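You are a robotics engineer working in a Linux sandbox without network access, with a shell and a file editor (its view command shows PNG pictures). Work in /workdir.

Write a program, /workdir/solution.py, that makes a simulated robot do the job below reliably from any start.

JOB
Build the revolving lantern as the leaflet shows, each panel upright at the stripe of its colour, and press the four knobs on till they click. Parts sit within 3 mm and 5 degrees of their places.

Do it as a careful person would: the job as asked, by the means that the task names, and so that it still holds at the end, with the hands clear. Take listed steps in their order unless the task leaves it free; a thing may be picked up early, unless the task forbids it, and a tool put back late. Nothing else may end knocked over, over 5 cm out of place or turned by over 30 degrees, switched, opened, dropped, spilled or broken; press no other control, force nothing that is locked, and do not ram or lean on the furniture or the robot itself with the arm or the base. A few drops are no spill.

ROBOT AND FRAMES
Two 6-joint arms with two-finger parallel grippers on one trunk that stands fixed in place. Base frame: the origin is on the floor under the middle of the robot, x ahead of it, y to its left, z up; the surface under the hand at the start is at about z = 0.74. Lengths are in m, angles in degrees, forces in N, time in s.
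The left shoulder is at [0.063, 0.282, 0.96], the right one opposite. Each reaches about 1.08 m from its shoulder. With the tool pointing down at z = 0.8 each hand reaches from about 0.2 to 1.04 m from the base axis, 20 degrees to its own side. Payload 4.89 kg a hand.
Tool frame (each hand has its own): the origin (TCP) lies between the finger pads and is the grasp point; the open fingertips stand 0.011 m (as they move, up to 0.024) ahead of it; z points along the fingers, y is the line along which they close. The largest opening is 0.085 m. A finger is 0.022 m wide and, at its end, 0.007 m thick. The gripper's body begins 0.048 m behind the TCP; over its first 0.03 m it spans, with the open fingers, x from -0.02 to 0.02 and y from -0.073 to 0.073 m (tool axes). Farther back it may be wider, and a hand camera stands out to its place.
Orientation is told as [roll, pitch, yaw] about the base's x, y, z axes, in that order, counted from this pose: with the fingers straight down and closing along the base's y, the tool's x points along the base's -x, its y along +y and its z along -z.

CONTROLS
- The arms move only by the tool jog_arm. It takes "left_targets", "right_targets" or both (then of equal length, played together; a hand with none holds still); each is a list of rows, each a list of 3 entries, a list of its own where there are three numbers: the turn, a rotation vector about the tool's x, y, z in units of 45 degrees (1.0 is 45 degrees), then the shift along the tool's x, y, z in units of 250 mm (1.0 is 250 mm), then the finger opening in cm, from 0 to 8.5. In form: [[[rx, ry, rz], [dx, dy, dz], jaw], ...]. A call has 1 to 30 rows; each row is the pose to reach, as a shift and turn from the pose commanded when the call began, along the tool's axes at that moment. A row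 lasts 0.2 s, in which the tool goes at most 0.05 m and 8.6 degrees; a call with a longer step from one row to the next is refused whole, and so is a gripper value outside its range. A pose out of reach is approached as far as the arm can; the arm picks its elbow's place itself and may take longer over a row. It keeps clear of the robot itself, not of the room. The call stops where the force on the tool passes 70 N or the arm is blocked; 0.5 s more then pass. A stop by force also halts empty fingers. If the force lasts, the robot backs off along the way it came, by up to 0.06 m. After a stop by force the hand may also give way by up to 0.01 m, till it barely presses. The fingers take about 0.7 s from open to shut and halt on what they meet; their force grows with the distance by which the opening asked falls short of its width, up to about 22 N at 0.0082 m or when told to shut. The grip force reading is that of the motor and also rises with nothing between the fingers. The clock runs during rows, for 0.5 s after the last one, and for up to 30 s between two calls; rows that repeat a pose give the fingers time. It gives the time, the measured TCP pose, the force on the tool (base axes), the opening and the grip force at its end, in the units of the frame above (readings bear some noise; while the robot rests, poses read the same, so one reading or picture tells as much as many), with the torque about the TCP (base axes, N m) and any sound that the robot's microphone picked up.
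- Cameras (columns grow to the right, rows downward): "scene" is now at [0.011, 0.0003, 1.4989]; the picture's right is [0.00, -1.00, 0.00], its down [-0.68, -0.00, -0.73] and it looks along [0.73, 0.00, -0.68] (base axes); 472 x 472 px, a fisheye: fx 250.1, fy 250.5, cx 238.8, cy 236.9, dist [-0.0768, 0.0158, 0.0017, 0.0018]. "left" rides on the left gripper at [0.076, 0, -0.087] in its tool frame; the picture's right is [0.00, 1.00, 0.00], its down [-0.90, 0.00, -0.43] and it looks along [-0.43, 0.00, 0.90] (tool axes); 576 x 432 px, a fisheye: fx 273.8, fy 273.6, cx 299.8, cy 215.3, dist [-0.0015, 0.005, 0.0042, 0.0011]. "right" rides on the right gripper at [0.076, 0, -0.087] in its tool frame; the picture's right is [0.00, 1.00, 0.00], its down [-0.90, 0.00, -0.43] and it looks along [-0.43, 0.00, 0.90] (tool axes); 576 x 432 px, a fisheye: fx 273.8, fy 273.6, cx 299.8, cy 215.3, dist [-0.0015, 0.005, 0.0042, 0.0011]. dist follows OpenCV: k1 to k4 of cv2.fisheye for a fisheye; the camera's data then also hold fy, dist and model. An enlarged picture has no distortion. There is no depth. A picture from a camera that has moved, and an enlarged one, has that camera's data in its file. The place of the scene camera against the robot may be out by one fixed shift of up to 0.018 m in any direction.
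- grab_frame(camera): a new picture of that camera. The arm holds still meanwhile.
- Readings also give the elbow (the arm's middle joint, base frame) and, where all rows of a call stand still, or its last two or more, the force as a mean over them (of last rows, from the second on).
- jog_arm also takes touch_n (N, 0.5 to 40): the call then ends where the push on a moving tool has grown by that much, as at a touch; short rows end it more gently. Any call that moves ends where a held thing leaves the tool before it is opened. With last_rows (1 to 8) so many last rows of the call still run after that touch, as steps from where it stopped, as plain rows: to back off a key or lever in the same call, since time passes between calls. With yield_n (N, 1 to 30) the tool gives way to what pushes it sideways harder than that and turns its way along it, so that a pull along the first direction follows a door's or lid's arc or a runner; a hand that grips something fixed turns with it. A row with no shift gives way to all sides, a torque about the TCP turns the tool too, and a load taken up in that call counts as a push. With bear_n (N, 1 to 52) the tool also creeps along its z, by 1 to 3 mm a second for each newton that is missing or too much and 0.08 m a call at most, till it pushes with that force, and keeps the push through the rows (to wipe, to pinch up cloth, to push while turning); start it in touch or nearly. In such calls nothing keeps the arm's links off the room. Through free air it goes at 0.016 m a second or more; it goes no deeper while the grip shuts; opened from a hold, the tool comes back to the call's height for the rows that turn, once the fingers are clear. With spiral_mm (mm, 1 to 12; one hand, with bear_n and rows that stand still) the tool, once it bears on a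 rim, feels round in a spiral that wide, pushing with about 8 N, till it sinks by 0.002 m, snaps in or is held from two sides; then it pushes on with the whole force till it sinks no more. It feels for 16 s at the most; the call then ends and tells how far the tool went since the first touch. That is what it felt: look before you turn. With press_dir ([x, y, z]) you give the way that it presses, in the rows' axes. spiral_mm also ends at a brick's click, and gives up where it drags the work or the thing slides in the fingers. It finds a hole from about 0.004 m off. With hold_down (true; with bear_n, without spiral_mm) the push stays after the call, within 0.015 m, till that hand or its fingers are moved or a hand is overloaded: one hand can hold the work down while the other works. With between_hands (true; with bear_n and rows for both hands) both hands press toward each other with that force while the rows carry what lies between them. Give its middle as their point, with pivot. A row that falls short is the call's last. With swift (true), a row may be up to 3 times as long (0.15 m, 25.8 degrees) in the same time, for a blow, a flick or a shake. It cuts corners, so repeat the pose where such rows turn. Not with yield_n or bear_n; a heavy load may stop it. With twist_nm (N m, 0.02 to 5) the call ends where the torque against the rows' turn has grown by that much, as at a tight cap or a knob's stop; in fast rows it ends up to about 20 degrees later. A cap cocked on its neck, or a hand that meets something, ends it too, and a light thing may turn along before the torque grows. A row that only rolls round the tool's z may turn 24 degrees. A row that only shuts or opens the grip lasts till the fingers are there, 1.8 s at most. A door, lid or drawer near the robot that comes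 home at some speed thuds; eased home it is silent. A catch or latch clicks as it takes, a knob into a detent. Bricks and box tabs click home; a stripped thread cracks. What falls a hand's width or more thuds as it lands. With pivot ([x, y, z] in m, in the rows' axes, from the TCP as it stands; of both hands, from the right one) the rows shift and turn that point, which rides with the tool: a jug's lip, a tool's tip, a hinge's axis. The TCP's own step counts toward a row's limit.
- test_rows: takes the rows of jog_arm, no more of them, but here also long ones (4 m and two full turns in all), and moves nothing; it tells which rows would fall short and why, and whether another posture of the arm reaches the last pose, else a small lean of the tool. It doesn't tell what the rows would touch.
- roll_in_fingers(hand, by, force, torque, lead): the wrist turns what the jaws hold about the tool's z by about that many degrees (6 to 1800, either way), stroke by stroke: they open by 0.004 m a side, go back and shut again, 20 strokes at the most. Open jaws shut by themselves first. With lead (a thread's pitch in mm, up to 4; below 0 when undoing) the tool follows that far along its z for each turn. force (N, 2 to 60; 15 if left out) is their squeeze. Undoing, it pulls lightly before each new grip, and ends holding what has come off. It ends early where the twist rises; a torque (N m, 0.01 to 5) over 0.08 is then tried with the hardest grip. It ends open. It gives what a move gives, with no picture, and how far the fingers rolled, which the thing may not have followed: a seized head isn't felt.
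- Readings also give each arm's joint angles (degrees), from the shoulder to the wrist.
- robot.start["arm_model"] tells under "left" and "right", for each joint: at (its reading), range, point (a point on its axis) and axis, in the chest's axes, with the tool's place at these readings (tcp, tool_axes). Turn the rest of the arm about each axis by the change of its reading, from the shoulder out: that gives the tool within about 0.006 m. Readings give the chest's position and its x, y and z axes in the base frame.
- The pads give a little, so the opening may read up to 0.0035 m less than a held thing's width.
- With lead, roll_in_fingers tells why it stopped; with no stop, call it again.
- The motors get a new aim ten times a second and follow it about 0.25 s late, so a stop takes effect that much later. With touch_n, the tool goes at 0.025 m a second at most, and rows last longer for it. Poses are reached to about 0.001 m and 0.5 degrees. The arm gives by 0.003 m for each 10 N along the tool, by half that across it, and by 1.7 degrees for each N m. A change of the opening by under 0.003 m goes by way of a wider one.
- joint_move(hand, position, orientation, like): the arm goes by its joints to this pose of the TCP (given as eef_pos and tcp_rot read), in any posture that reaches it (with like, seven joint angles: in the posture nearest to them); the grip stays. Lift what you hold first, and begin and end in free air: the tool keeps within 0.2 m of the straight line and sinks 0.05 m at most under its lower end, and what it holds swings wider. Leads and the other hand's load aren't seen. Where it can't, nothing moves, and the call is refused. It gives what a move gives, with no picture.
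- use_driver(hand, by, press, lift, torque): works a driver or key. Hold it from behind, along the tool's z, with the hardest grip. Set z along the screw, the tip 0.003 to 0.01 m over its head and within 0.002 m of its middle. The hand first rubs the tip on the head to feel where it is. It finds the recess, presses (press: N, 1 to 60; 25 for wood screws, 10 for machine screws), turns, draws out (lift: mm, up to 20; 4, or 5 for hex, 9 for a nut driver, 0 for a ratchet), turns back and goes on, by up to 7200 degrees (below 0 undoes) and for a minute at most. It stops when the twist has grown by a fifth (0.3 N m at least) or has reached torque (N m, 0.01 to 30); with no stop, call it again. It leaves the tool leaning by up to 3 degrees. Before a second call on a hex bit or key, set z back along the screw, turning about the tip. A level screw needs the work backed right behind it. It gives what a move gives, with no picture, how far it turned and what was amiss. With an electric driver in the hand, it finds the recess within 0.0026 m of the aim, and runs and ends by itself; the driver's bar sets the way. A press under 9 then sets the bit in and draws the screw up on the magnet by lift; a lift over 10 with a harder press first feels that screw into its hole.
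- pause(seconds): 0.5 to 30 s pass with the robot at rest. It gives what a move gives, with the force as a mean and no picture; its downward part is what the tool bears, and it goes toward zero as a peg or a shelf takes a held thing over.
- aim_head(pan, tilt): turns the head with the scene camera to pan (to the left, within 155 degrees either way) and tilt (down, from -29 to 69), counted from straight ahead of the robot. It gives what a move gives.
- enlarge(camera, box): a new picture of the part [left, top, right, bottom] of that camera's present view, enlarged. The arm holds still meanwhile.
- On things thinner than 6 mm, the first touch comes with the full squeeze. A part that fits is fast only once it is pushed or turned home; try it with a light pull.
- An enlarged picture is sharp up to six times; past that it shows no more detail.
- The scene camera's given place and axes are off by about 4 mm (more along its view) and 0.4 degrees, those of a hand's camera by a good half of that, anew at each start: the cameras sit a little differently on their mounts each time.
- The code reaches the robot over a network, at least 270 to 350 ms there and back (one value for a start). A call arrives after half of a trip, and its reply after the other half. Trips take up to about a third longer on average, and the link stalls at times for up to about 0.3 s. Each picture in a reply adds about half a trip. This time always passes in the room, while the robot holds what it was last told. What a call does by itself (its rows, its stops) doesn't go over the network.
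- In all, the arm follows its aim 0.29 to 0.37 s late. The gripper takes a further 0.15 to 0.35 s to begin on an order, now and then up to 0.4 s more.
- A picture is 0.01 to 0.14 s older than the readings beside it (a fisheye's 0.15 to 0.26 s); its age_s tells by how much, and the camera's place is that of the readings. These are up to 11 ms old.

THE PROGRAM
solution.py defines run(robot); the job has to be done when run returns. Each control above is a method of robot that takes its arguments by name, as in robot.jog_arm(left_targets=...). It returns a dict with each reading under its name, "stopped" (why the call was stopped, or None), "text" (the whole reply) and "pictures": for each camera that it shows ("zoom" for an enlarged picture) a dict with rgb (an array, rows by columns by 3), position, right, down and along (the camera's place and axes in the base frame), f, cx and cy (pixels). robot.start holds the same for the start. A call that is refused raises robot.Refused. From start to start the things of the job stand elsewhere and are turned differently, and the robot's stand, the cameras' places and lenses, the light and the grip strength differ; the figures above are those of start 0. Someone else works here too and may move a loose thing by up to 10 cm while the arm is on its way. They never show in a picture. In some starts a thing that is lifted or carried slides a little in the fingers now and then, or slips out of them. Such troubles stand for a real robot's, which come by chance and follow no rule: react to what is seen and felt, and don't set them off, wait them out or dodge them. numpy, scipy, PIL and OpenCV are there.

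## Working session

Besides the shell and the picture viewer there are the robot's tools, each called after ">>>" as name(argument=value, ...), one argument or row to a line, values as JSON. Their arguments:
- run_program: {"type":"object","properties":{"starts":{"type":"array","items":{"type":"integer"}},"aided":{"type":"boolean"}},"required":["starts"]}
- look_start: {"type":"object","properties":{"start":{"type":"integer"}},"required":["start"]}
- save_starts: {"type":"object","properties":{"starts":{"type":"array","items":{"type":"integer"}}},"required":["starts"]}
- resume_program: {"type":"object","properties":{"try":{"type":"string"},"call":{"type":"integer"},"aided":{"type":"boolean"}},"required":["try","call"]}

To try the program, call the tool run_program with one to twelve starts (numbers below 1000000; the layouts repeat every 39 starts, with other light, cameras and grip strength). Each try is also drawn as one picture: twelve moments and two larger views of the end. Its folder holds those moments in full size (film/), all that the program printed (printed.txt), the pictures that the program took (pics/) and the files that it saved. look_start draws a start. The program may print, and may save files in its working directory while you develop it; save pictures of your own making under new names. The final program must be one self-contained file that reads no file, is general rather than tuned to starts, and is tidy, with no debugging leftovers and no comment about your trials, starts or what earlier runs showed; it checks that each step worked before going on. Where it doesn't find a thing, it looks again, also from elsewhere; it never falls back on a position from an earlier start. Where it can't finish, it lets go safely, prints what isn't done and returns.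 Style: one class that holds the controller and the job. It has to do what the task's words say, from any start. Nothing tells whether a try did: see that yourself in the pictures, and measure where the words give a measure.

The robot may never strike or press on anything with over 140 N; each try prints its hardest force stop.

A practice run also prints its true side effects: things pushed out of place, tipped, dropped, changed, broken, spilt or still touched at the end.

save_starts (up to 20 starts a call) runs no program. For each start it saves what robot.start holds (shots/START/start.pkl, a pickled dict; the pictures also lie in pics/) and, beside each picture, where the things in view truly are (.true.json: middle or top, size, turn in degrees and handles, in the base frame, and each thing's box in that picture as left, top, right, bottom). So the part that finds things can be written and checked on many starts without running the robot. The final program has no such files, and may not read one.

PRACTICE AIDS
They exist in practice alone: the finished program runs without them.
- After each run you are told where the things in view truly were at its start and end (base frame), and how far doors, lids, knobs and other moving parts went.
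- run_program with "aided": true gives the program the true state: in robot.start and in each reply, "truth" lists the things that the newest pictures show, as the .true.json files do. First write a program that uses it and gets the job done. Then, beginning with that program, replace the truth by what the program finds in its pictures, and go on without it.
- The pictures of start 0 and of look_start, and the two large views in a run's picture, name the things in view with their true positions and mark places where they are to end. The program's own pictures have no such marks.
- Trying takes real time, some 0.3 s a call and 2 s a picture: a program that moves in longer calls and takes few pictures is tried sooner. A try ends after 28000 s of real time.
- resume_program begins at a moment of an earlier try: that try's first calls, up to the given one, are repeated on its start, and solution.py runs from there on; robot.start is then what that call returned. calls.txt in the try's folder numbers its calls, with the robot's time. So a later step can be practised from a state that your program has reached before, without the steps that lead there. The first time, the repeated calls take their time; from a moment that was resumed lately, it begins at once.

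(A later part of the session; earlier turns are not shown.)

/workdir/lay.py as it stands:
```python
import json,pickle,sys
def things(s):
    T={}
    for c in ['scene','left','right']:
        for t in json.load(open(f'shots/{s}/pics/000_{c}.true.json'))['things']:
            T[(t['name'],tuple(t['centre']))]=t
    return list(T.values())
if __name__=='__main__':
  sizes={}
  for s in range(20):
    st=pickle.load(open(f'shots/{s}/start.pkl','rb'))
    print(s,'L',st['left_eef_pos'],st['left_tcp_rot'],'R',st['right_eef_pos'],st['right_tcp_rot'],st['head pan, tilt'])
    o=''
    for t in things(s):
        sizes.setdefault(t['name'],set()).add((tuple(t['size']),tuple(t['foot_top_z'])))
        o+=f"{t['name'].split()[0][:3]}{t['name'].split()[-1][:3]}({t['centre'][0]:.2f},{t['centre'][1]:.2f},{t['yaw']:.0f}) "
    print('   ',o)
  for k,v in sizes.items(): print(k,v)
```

```bash
cd /workdir; ls; wc -l src/*; cat mk.py; cat fake.py
```

```text
ba0.py
ba1.py
bak
c0.npy
c1.npz
ctx.sh
dev.py
ed.py
exp_survey.py
f1.txt
f2.txt
fake.py
floors.pkl
g1.py
g2.py
lay.py
lg.sh
lib0.py
lp.sh
marks.pkl
mix.py
mk.py
mo.py
mont.py
off.py
p1.py
p2.py
p3.py
p4.py
p5.py
p6.py
p7.py
pics
r.pkl
rl.sh
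runs
shots
shp.py
sm.py
solution.py
src
start0
t1.py
t10.py
t11.py
t12.py
t13.py
t14.py
t15.py
t16.py
t17.py
t18.py
t19.py
t2.py
t20.py
t21.py
t22.py
t23.py
t24.py
t25.py
t26.py
t27.py
t28.py
t29.py
t3.py
t30.py
t31.py
t32.py
t33.py
t34.py
t35.py
t36.py
t37.py
t38.py
t39.py
t4.py
t40.py
t41.py
t42.py
t43.py
t44.py
t45.py
t5.py
t6.py
t7.py
t8.py
t9.py
v.jpg
v.png
v1.jpg
v21.jpg
v27.jpg
vis0.py
x1.py
x2.py
xall.py
xdrop.py
xf.py
xf.sh
xf_.py
xg.py
xg_.py
xh.py
xh_.py
xk.py
xm.py
xp.py
xr.py
xr.sh
xr_.py
xs.py
  240 src/a_geom.py
  177 src/b_shapes.py
  341 src/c_vision.py
  141 src/d_parts.py
 1029 src/e_builder.py
 1928 total
# usage: mk.py            -> final solution.py
#        mk.py exp.py [state.pkl] -> dev build
import sys,glob,base64,zlib
src=''.join(open(f).read() for f in sorted(glob.glob('src/*.py')))
if len(sys.argv)>1:
    r=None
    if len(sys.argv)>2: r=(int(sys.argv[2][-8:-4]),base64.b64encode(zlib.compress(open(sys.argv[2],'rb').read())).decode())
    src+=open('dev.py').read()+f'RESUME = {r!r}\n'+open(sys.argv[1]).read()
    if r: print('resume at call',r[0])
compile(src,'solution.py','exec'); open('solution.py','w').write(src); print(len(src.split('\n')),'lines')
from off import *
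from lay import things as truth
class Fake(LanternBuilder):
    verbose=True
    def jog(s,hand,poses,**o):
        p=poses[-1]; s.aim[hand]=p; s.n+=(len(poses)+29)//30; s.rows+=len(poses)
        if s.posture(hand,p) is None: print('   UNREACHABLE',hand,vec(p))
        s.take_readings({f'{hand}_eef_pos':p[:3,3],f'{hand}_tcp_rot':tool_angles(p)[::-1],f'{hand}_finger_gap':s.jaw[hand] or s.w,f'{hand}_ft_force':[0,0,0],'heard':'snap'}); return False
    def look(s,hands,points=None): s.pics+=len(hands); return []
    def fit(s,name,shots,spread=None,pivot=None,guess=None): return Record(pose=s.things[name].pose,match=1)
    def lower(s,load,place):
        s.jog(load.hand,[shifted(s.aim[load.hand],-s.height(load.name,place)*Z)]); return True
    def route(s,hand,goal,margin=.018):
        if margin<.018: print('   TIGHT',margin,s.held(hand))
        return super().route(hand,goal,margin)
    def calibrate(s):
        views=[]; s.look=lambda h,p=None: views.append(1) or [Record(hands=[])]; global add_colours
        ns=[len(s.close_shots(h,carry(s.things['floor'].pose,.03*Z),CALIBRATION_VIEWS)) for h in HANDS]; del s.look; print(' calib views',ns,end='')
        for spots in OVERVIEW_SPOTS:
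            for h in HANDS:
                for x,y in spots: assert s.posture(h,tool_at((x,SIDE[h]*y,s.table+.4),0,-8))
    def survey(s): return []
    def best_shift(s, name, effort):
        t=time.process_time(); r=super().best_shift(name,effort); print(' SHIFT',name,r,[o for o in s.in_the_way(name,r)],f'{time.process_time()-t:.1f}s'); return r
    def plan(s,names,seat=None,kit=None):
        t=time.process_time(); p=super().plan(names,seat,kit); s.w=p.kit.width
        if s.verbose or False or kit: print(' plan',getattr(seat,'title',''),(p.name,p.hand,tool_angles(s.things[p.name].pose@p.grip).round().tolist(),round(yaw_of(p.turn)),0),f'{time.process_time()-t:.1f}s')
        return p
def make(k):
    st=pickle.load(open(f'shots/{k}/start.pkl','rb'))
    b=Fake(Record(start=st,Refused=ValueError)); b.n=b.pics=b.rows=0
    f=glob.glob(f'runs/018_start{k}/end_*.pkl')
    T=truth(k); kn=0
    for t in T:
        nm={'lantern floor':'floor','post block':'post block','panel rack':'rack','top frame':'frame','picture drum':'drum'}.get(t['name'])
        if 'candle' in t['name']: nm='candle'
        if 'rack' in t['name']: nm='rack'
        if 'floor' in t['name']: nm='floor'
        if 'knob' in t['name'] and kn<4: nm=f'knob {kn}'; kn+=1
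        if nm: b.relocate(nm,pose_at((*t['centre'][:2],.74),t['yaw']))
    fl=pickle.load(open('floors.pkl','rb'))[k]; b.relocate('floor',pose_at((.825 if fl[0]<.852 else .875,fl[1],.74)))
    P=[t for t in T if t['name'].endswith('panel')]; b.relocate('rack',pose_at((*np.mean([t['centre'][:2] for t in P],0),.74),wrap(P[0]['yaw']+90,180)))
    P=[t for t in T if t['name'].endswith('post')]; b.relocate('post block',pose_at((*np.mean([t['centre'][:2] for t in P],0),.74),P[0]['yaw']+90))
    if f:
        o=builder(f[0])
        if all(t.pose[0,3]>.3 for t in o.things.values()):
            for n,t in o.things.items(): b.things[n].pose=shifted(t.pose,(.74-o.table)*Z); b.things[n].colour=t.colour
    if b.things['panel 0'].colour is None:
        for n,c in zip(sorted(b.contents('rack'),key=lambda n:b.things[n].pose[0,3]),('yellow','blue','red','green')): b.things[n].colour=c
    return b
if __name__=='__main__':
  for k in map(int,sys.argv[2:]):
    b=make(k); b.verbose=sys.argv[1]=='v'; print('== start',k,{n:(*t.pose[:2,3].round(3).tolist(),round(yaw_of(t.pose))) for n,t in b.things.items() if not t.holder})
    if any(t.pose[0,3]<.3 for t in b.things.values()): continue
    t=time.process_time()
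    try: b.do_job()
    except Exception as e:
        import traceback; print(traceback.format_exc()[-500:])
    print(' calls',b.n,'rows',b.rows,'pics',b.pics,f'{time.process_time()-t:.0f}s',flush=True)
```

```bash
cd /workdir; sed -n 1,520p src/e_builder.py
```

```text
# -------------------------------------------------------------------------------------- builder

class LanternBuilder:
    """The controller and the job. A step that goes wrong raises RuntimeError."""

    def __init__(self, robot):
        self.robot = robot
        self.readings = start = dict(robot.start)
        self.lens = start["pictures"]
        self.shoulder = {hand: start["chest position"] + np.dot(
            start["arm_model"][hand]["point"][0], start["chest axes"]) for hand in HANDS}
        self.aim = {hand: self.tool(hand) for hand in HANDS}
        self.jaw = dict.fromkeys(HANDS, WIDE_OPEN)
        self.mount_error = dict.fromkeys(HANDS, np.eye(4))
        self.load = dict.fromkeys(HANDS)
        self.clicked = False
        self.setbacks = 0
        self.table = 0.74
        self.fixtures = placed(pose_at(self.table * Z), [block((550, 1300), 800, (0, 190))])
        self.work_area = None
        self.things = {}
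        self.built = {}
        self.drawn = {}
        for kind in ("floor", "post block", "rack", "frame", "drum", "candle"):
            self.add_thing(kind, kind)
        for k in range(4):
            self.add_thing(f"knob {k}", "knob")
            self.add_thing(f"post {k}", "post", "post block", (0, POST_SLOTS[k], 11), -90, 19)
            self.add_thing(f"panel {k}", "panel", "rack", (PANEL_SLOTS[k], 0, 8), 0, 18)

    # ---------------------------------------------------------------------------- what is where

    def add_thing(self, name, kind, holder=None, position=(0, 0, 0), yaw=0, sunk=0):
        self.things[name] = Record(kind=kind, pose=pose_at(np.array(position) * MM, yaw),
                                   holder=holder, sunk=sunk * MM, colour=None, home=None, fall=None)

    def contents(self, holder):
        return [name for name, thing in self.things.items() if thing.holder == holder]

    def others(self, name):
        return [other for other in self.things if other != name]

    def relocate(self, name, pose):
        """Notes a thing's new pose; what stands in it goes along."""
        change = pose @ inverse(self.things[name].pose)
        for other in [name, *self.contents(name)]:
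            self.things[other].pose = change @ self.things[other].pose

    def solids(self, names):
        return [solid for name in names for solid in
                placed(self.things[name].pose, SHAPES[self.things[name].kind].solids)]

    def outline(self, names):
        things = [self.things[name] for name in names]
        return np.concatenate([carry(thing.pose, SHAPES[thing.kind].skeleton) for thing in things])

    def obstacles(self, left_out=(), extra=()):
        names = [name for name in self.things if name not in left_out]
        table = placed(pose_at(self.table * Z), [block((500, 1400), 900, (-50, 0))])
        return Record(solids=self.solids(names) + self.fixtures + table + list(extra),
                      points=self.outline(names))

    def seat(self, place):
        return self.things[place.holder].pose @ place.seat if place.holder else place.seat

    def height(self, name, place):
        """How far a part is above its seat."""
        return self.things[name].pose[2, 3] - self.seat(place)[2, 3]

    def parts_for(self, place):
        """The parts that fit a place of the lantern and are not yet built in."""
        return [name for name, thing in self.things.items() if name not in self.built.values()
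                and (thing.kind, thing.colour) == (place.kind, place.colour)]

    def held(self, hand):
        return [self.load[hand].name] if self.load[hand] else []

    def arm_solids(self, hand):
        """An arm from its elbow on."""
        tool, arm = self.tool(hand), self.posture(hand, self.tool(hand))
        links = [solid for point in (arm.links[14::3] if arm else ())
                 for solid in placed(pose_at(point), [rod(60, 60)])]
        return placed(tool, gripper_solids(self.gap(hand))) + links

    # ------------------------------------------------------------------------------------ moving

    def tool(self, hand):
        return tool_at(self.readings[f"{hand}_eef_pos"], *self.readings[f"{hand}_tcp_rot"][::-1])

    def gap(self, hand):
        return float(np.clip(self.readings[f"{hand}_finger_gap"], 0, WIDE_OPEN))

    def posture(self, hand, pose):
        return arm_posture(self.shoulder[hand], SIDE[hand], pose)

    def raised(self, hand, pose, least, most):
        """A tool's pose raised by the least height, and on toward the most while it is in reach."""
        while least < most and self.posture(hand, shifted(pose, (least + 0.015) * Z)):
            least += 0.005
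        return shifted(pose, least * Z)

    def take_readings(self, reply):
        self.readings.update(reply)
        self.clicked |= "snap" in str(reply.get("heard"))
        for hand, load in self.load.items():
            if load:
                self.things[load.name].pose = self.tool(hand) @ load.in_hand

    def jog(self, hand, poses, **options):
        """Takes a tool through poses, one a row; tells whether it was stopped on the way."""
        for first in range(0, len(poses), 30):
            chunk = poses[first:first + 30]
            rows = [[(Rotation.from_matrix(step[:3, :3]).as_rotvec(degrees=True) / 45).tolist(),
                     (step[:3, 3] / 0.25).tolist(), self.jaw[hand] * 100]
                    for step in inverse(self.aim[hand]) @ np.array(chunk)]
            self.take_readings(self.robot.jog_arm(**{f"{hand}_targets": rows}, **options))
            tool, stopped = self.tool(hand), bool(self.readings["stopped"])
            strayed = gap_between(chunk[-1], tool) > 0.005 or turn_between(chunk[-1], tool) > 2
            self.aim[hand] = between(chunk[-1], tool, 1 if stopped or strayed else 0.05)
            self.check_loads()
            if stopped:
                return True
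        return False

    def check_loads(self):
        """Notes a part that has left the fingers, or a post that now hangs in them by its pin."""
        for hand, load in self.load.items():
            if not load or self.gap(hand) > 0.5 * load.kit.width:
                continue
            thing, tool = self.things[load.name], self.tool(hand)
            if thing.kind != "post" or self.gap(hand) < 0.003:
                self.note_fall(load)
                raise RuntimeError(f"{load.name} slipped out of the fingers")
            tips = carry(tool, fingertip(self.gap(hand)) * Z)
            drop = (carry(thing.pose, POST_TOP * MM * Z) - tips)[2] + 0.008
            if drop > 0.02:
                thing.pose = shifted(thing.pose, -drop * Z)
                load.in_hand = inverse(tool) @ thing.pose

    def glide(self, hand, goal, way=None):
        """Goes through free air, straight or along the way that a function of 0 to 1 gives."""
        start = self.aim[hand]
        way = way or (lambda share: between(start, goal, share))
        turn = sum(turn_between(way(share), way(share + 0.25)) for share in (0, 0.25, 0.5, 0.75))
        count = int(np.ceil(max(gap_between(start, goal) / 0.025, turn / 4.5))) + 1
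        shares = (1 - np.cos(np.linspace(0, np.pi, count + 1)[1:])) / 2
        if self.jog(hand, [way(share) for share in shares] + [goal]):
            raise RuntimeError(f"the {hand} arm was stopped: {self.readings['stopped']}")

    def feel(self, hand, goal, force, pace=0.004):
        """Goes straight toward a pose by the pace a row; tells whether it touched on the way."""
        start = self.aim[hand]
        count = int(max(gap_between(start, goal) / pace, turn_between(start, goal) / 2)) + 1
        shares = np.linspace(0, 1, count + 1)[1:]
        return self.jog(hand, [between(start, goal, share) for share in shares], touch_n=force)

    def set_jaw(self, hand, opening):
        self.jaw[hand] = min(opening, WIDE_OPEN)
        self.jog(hand, [self.aim[hand]])

    def body(self, opening, load=None):
        """What moves with a tool, in its frame; the fingers' very ends may come close to things."""
        solids = gripper_solids(opening)
        for end in solids[:4]:
            end.pose[2, 3] -= 0.004
        if load:
            solids += placed(load.in_hand, SHAPES[self.things[load.name].kind].solids)
        return Record(solids=solids, points=skeleton(solids, 0.012))

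    def room(self, hand, pose, body, obstacles):
        """The least distance from an arm to the obstacles; below zero if it cannot be there."""
        arm = self.posture(hand, pose)
        if arm is None:
            return -1.0
        room = clearance(carry(pose, body.points), obstacles.solids)
        room = clearance(obstacles.points, placed(pose, body.solids), room)
        return clearance(arm.links[12:], obstacles.solids, room + LINK_RADIUS) - LINK_RADIUS

    def coordinates(self, hand, pose):
        """A tool's position and angles, with the yaw counted the way its wrist has to turn."""
        angles, arm = tool_angles(pose), self.posture(hand, pose)
        if arm is not None:
            angles[0] = arm.heading + arm.turn + wrap(angles[0] - arm.heading - arm.turn)
        return np.r_[pose[:3, 3], angles]

    def route(self, hand, goal, margin=0.018):
        """The stops of a clear way to a pose; it runs above the things wherever the arm can."""
        body = self.body(self.gap(hand), self.load[hand])
        obstacles = self.obstacles(self.held(hand), self.arm_solids(OTHER[hand]))
        ends = np.array([self.coordinates(hand, pose) for pose in (self.aim[hand], goal)])

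        def room_at(stop):
            return self.room(hand, tool_at(stop[:3], *stop[3:]), body, obstacles)

        def is_clear(first, second):
            length = np.linalg.norm(second[:3] - first[:3]) + 0.003 * abs(second - first)[3:].sum()
            share = 0
            while share < 1:
                stop = first + share * (second - first)
                room = room_at(stop)
                away = np.linalg.norm(ends[:, :3] - stop[:3], axis=1)
                needed = np.maximum(end_rooms, np.where(away < 0.03, -1, -0.02))
                if room < min(margin, *(needed - 0.003 + 0.15 * away)):
                    return False
                share += np.clip(room, 0.006, 0.04) / (length + 1e-6)
            return True

        end_rooms = np.array([room_at(end) for end in ends])
        under = -carry(goal, body.points)[:, 2].min() + goal[2, 3]
        clear_height = self.table + TALLEST + under
        stops = [*ends] + [np.r_[end[0] - back, end[1], height, end[3:]] for end in ends
                           for back in (0, 0.04, 0.1) for height in (end[2], clear_height + 0.025)]
        random = np.random.default_rng(self.setbacks)
        for scale in (1, 1, 0.4) * 50:
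            stop = ends[0] + np.clip(random.uniform(-0.3, 1.3), 0, 1) * (ends[1] - ends[0])
            stop[:3] += scale * random.uniform((-0.25, -0.2, -0.02), (0.1, 0.2, 0.2))
            stops.append(stop)
        stops = np.array([stop for k, stop in enumerate(stops)
                          if k < 2 or self.posture(hand, tool_at(stop[:3], *stop[3:]))])
        low = np.clip((clear_height + 0.02 - stops[:, 2]) / 0.04, 0, 1)
        steps = stops[:, None] - stops
        costs = (np.linalg.norm(steps[..., :3], axis=2) + 0.05
                 + np.linalg.norm(steps[..., :2], axis=2) * 2 * np.maximum(low[:, None], low))
        cleared = set()
        for _ in range(400):
            before = dijkstra(costs, indices=1, return_predecessors=True)[1]
            path = [0]
            while path[-1] >= 0 and path[-1] != 1:
                path.append(before[path[-1]])
            if path[-1] < 0:
                break
            for first, second in set(zip(path, path[1:])) - cleared:
                if first > 1 and room_at(stops[first]) < 0.005:
                    costs[first] = costs[:, first] = np.inf
                elif not is_clear(stops[first], stops[second]):
                    costs[first, second] = costs[second, first] = np.inf
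                else:
                    cleared.add((first, second))
            if cleared.issuperset(zip(path, path[1:])):
                return stops[path]
        if margin > 0.006:
            return self.route(hand, goal, margin - 0.0065)
        raise RuntimeError(f"there is no clear way for the {hand} hand")

    def travel(self, hand, goal):
        if gap_between(self.aim[hand], goal) < 0.004 and turn_between(self.aim[hand], goal) < 2:
            return
        for stop in self.route(hand, goal)[1:]:
            start = self.coordinates(hand, self.aim[hand])
            if abs(stop - start)[3] > 350:
                start[3] = stop[3] + wrap(start[3] - stop[3])

            def way(share, start=start, stop=stop):
                mixed = start + share * (stop - start)
                return tool_at(mixed[:3], *mixed[3:])

            self.glide(hand, way(1), way)

    def park(self, hand):
        self.travel(hand, tool_at((0.5, SIDE[hand] * 0.5, self.table + 0.38)))

    def station(self, hand):
        """Sends a hand to where it sees the lantern from the side."""
        bearing = -SIDE[hand] * 42
        position = carry(pose_at(self.things["floor"].pose[:3, 3], bearing), (-0.29, 0, 0.33))
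        self.travel(hand, tool_at(position, bearing, -35))
        self.open_wide(hand)

    def open_wide(self, hand):
        if self.jaw[hand] < WIDE_OPEN and not self.load[hand]:
            self.set_jaw(hand, WIDE_OPEN)

    def move_in(self, hand, goal):
        """Travels to a pose, after the other arm has made room for it."""
        other = OTHER[hand]
        arm = Record(solids=self.arm_solids(other), points=self.tool(other)[None, :3, 3])
        beyond = SIDE[other] * (goal[1, 3] - self.things["floor"].pose[1, 3])
        if beyond > 0.13 or self.room(hand, goal, self.body(WIDE_OPEN), arm) < 0.05:
            self.park(other)
        self.travel(hand, goal)

    # ------------------------------------------------------------------------------------ seeing

    def look(self, hands, points=None):
        """Shots from the hands' cameras, enlarged to take in the points, or else wide ones."""
        self.take_readings(self.robot.pause(seconds=0.5))
        shots = []
        for hand in hands:
            lens, tool = self.lens[hand], self.tool(hand)
            size = np.array(lens["rgb"].shape[1::-1])
            corner, side = np.array([lens["cx"] - 165, 0]), 330
            if points is not None:
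                rays = unit(carry(inverse(tool @ CAMERA_MOUNT), points))
                angles = unit(rays[:, :2]) * np.arccos(rays[:, 2:])
                pixels = (lens["cx"], lens["cy"]) + lens["f"] * angles
                low, high = np.clip([pixels.min(0) - 12, pixels.max(0) + 12], 0, size)
                side = int(np.clip((high - low).max(), 96, 400))
                corner = np.clip((low + high - side) / 2, 0, size - side)
            box = [int(edge) for edge in (*corner, *corner + side)]
            picture = self.robot.enlarge(camera=hand, box=box)["pictures"]["zoom"]
            gripper = placed(tool, gripper_solids(self.gap(hand))[:-3])
            shots.append(make_shot(picture, tool, self.mount_error[hand],
                                   gripper + self.arm_solids(OTHER[hand])))
        return shots

    def fit(self, name, shots, spread=None, pivot=None, guess=None):
        """Measures a thing near a guess, or else near where it is thought to be."""
        thing = self.things[name]
        guess = thing.pose if guess is None else guess
        if spread is None:
            stands = thing.holder or lean_of(guess) < 0.1
            spread = STANDING[thing.kind] if stands else LYING if thing.kind in SMALL else FALLEN
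        others = self.solids(self.others(name))
        for shot in shots:
            shot.blockers = shot.hands + others
        return fit_shape(SHAPES[thing.kind], guess, shots, spread, pivot)

    def confirm(self, name, shots, spread=None, least=GOOD_MATCH):
        """Notes a thing's measured pose if it is about where it is thought to be."""
        thing = self.things[name]
        fits = [self.fit(name, shots, spread)]
        if thing.holder == "rack" and fits[0].match < 0.9:
            fits += [self.fit(name, shots, guess=righting(thing) @ thing.pose @ pose_at(pitch=lean))
                     for lean in (-4, 4)]
        fit = best_of(fits)
        if fit.match > least:
            self.relocate(name, fit.pose)
        return fit.match > least

    def overviews(self, skipped=0):
        """Wide shots of the table by both hands, from other places after each setback."""
        shots = []
        for hand in HANDS:
            self.park(OTHER[hand])
            for x, y in OVERVIEW_SPOTS[self.setbacks % len(OVERVIEW_SPOTS)][skipped:]:
                self.travel(hand, tool_at((x, SIDE[hand] * y, self.table + 0.4), 0, -8))
                self.open_wide(hand)
                shots += self.look([hand])
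                shots[-1].hands += self.solids(self.contents("hand"))
                add_colours(shots[-1], self.table)
        return shots

    def close_shots(self, hand, middle, views, points=None):
        """Shots of a spot from those of the views that a hand can take."""
        bearing = np.degrees(np.arctan2(*(middle - self.shoulder[hand])[1::-1]))
        body, obstacles, side, shots = self.body(WIDE_OPEN), self.obstacles(), SIDE[hand], []
        self.park(OTHER[hand])
        for swing, lean, spin, right, down, least in views:
            axes = tool_at((0, 0, 0), bearing - side * swing, -lean) @ pose_at(yaw=side * spin)
            ray = unit(np.array([*np.tan(np.radians([side * right, down])), 1]))
            for length in np.arange(least, 0.5, 0.02):
                pose = shifted(axes, middle - carry(axes @ CAMERA_MOUNT, length * ray))
                if self.room(hand, pose, body, obstacles) > 0.015:
                    self.travel(hand, pose)
                    shots += self.look([hand], points)
                    break
        if len(shots) < 2:
            raise RuntimeError(f"the {hand} hand cannot get a close look")
        return shots

    def search(self, name, shots):
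        """Looks for an upright thing all over the table, by its colours and then by its edges."""
        thing, found = self.things[name], []
        form, last = SHAPES[thing.kind], thing.pose
        others = self.solids(other for other in self.things if self.base(other) != name)
        count, period = 8 if thing.kind in SMALL else 3, form.period or 360
        for score, pose in search_table(form, shots, self.table, others, count):
            if score < 0.3 or distance(pose[None, :3, 3] + 0.005 * Z, others)[0] < 0.003:
                continue
            for yaw in (0, 90) if thing.kind == "rack" else (0,):
                self.relocate(name, pose_at(pose[:3, 3], wrap(yaw_of(pose) + yaw, period)))
                fit = self.fit(name, shots)
                self.relocate(name, fit.pose)
                matches = [self.fit(part, shots).match for part in self.contents(name)]
                if thing.kind in SMALL and thing.fall and gap_between(pose, thing.fall.pose) < 0.25:
                    found.append((score * (1 + fit.match) / 2, fit.pose))
                elif fit.match > GOOD_MATCH and clearance(self.outline([name]), others) > -0.003:
                    found.append((score * np.mean([fit.match, *matches]), fit.pose))
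        merit, pose = max(found, key=lambda entry: entry[0], default=(0, last))
        self.relocate(name, pose if merit > 0.4 else last)
        return merit > 0.4

    def survey(self):
        """Finds anew the things on the table and in its holders; gives those that it cannot."""
        shots = self.overviews()
        astray = {name: thing.pose for name, thing in self.things.items()
                  if not thing.holder and (thing.fall or not self.confirm(name, shots))}
        for name in astray:
            self.relocate(name, NOWHERE)
        missing = [name for name in astray if not self.search(name, shots)]
        for name, pose in astray.items():
            thing = self.things[name]
            if name in missing and not thing.fall:
                self.relocate(name, pose)
            elif name not in missing and thing.kind not in SMALL:
                thing.fall = None
        for name in self.contents("post block") + self.contents("rack"):
            self.confirm(name, shots)
        if "rack" not in missing:
            self.read_colours(shots)
        return missing

    def read_colours(self, shots):
        """Tells the panels in the rack apart by the colour along their upper edges."""
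        names = [name for name in self.contents("rack") if self.things[name].colour is None]
        edge = np.array(list(product((0,), range(-55, 56, 10), (126, 128, 130)))) * MM
        shown = [{colour: sum(sample(shot.open * shot.colours[colour], project(
            shot, carry(self.things[name].pose, edge))).sum() for shot in shots)
                  for colour in STRIPES} for name in names]
        best = max(permutations(STRIPES, len(names)),
                   key=lambda colours: sum(seen[c] for seen, c in zip(shown, colours)))
        for name, colour in zip(names, best):
            self.things[name].colour = colour

    def calibrate(self):
        """Finds the floor, and on its stripes how each hand's camera sits on its mount."""
        score, floor = search_table(SHAPES["floor"], self.overviews(1), self.table, [], 1)[0]
        if score < 0.4:
            raise RuntimeError("the lantern's floor is not in sight")
        self.relocate("floor", floor)
        middle = carry(floor, FLOOR_TOP * MM * Z)
        floor, errors, misfit = solve_mounts(floor, [
            (hand, shot) for hand in HANDS[::-1]
            for shot in self.close_shots(hand, middle, CALIBRATION_VIEWS, self.outline(["floor"]))])
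        if misfit > 0.001:
            raise RuntimeError("the views of the floor do not agree")
        self.mount_error, self.table = errors, floor[2, 3]
        self.relocate("floor", floor)

    # ---------------------------------------------------------------------------------- planning

    def stances(self, hand, kit, pose, rise, upright=np.eye(4)):
        """The grips in which a hand reaches a thing at a pose, and can lift it and draw back."""
        crossing = max(0, -SIDE[hand] * pose[1, 3] - 0.05) / 0.15
        for grip in kit.grips:
            tool = pose @ grip.pose
            poses = (tool, shifted(upright @ tool, rise * Z), backed(tool, STAND_OFF))
            arms = [self.posture(hand, poses[1])]
            arms += [self.posture(hand, other) for other in poses[::2]] if arms[0] else []
            if all(arms) and min(arm.reach_left for arm in arms) > 0.008:
                stretch = max(0, 1 - min(arm.reach_left for arm in arms) / 0.04)
                turn = max(abs(arm.turn) for arm in arms)
                if turn < 164:
                    yield Record(hand=hand, grip=grip, poses=poses, tightness=None,
                                 effort=grip.effort + 2 * stretch ** 2
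                                 + 0.4 * (turn / 180) ** 2 + 0.5 * crossing ** 2)

    def offers(self, names, place, kit):
        """The ways within reach to bring one of the parts to a place, the easiest first."""
        period = 360 if kit.slid else SHAPES[self.things[names[0]].kind].period or 1
        hover = 0 if kit.slid else place.entry + kit.hover
        offers = []
        for hand in HANDS:
            puts = {}
            for put in self.stances(hand, kit, self.seat(place), hover):
                puts.setdefault((put.grip.style, put.grip.yaw % period), []).append(put)
            for name in names if puts else ():
                thing = self.things[name]
                rise = 0 if kit.slid else thing.sunk + 0.012
                for take in self.stances(hand, kit, thing.pose, rise, righting(thing)):
                    take.poses = take.poses[::2]
                    offers += [
                        Record(effort=take.effort + put.effort, name=name, take=take, put=put)
                        for put in puts.get((take.grip.style, take.grip.yaw % period), ())]
        return sorted(offers, key=lambda offer: offer.effort)

    def tightness(self, stance, *checks):
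        """The cost of coming close to things, for pairs of a body and its obstacles."""
        if stance.tightness is None:
            room = min(self.room(stance.hand, pose, body, obstacles)
                       for body, obstacles in checks for pose in stance.poses)
            stance.tightness = 6 * max(0, 1 - room / 0.014) ** 2 if room > 0.0015 else np.inf
        return stance.tightness

    def plan(self, names, place, kit=None):
        """The offer that is easiest, counting how close it comes to things."""
        kit = kit or HANDLING[self.things[names[0]].kind]
        along = [other for other in self.things
                 if kit.slid and self.base(other) == self.base(names[0])]
        wide, narrow = self.body(kit.opening), self.body(kit.release)
        at_start, at_end = self.obstacles(), self.obstacles(along + names)
        best, least = None, np.inf
        for offer in self.offers(names, place, kit):
            if offer.effort >= least:
                break
            cost = offer.effort + self.tightness(offer.take, (wide, at_start), (narrow, at_end))
            if cost < least:
                cost += self.tightness(offer.put, (narrow, at_end))
            if cost < least:
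                best, least = offer, cost
        if best is None and kit is HANDLING["panel"]:
            return self.plan(names, place, PINCHING)
        if best is None:
            raise RuntimeError(f"no hand can bring {names[0]} to where it belongs")
        return Record(name=best.name, hand=best.take.hand, kit=kit, grip=best.take.grip.pose,
                      place=place, turn=pose_at(yaw=best.put.grip.yaw - best.take.grip.yaw))

    def base(self, name):
        """The thing on the table in which a thing stands, or else the thing itself."""
        return self.things[name].holder or name

    # ---------------------------------------------------------------------------------- handling

    def approach(self, plan):
        """Brings the open fingers to a thing, after a last look at it and its holder."""
        hand, thing = plan.hand, self.things[plan.name]
        self.station(OTHER[hand])
        self.move_in(hand, backed(thing.pose @ plan.grip, STAND_OFF))
        self.open_wide(hand)
        shots = self.look([hand], self.outline([self.base(plan.name), plan.name]))
        if thing.holder and not self.confirm(thing.holder, shots):
            raise RuntimeError(f"the {thing.holder} is not where it was")
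        if not self.confirm(plan.name, shots, least=SURE_MATCH if thing.fall else GOOD_MATCH):
            self.note_astray(plan.name)
            raise RuntimeError(f"{plan.name} is not where it was")
        self.set_jaw(hand, plan.kit.opening)
        goal = thing.pose @ plan.grip
        self.glide(hand, backed(goal, STAND_OFF - 0.015))
```

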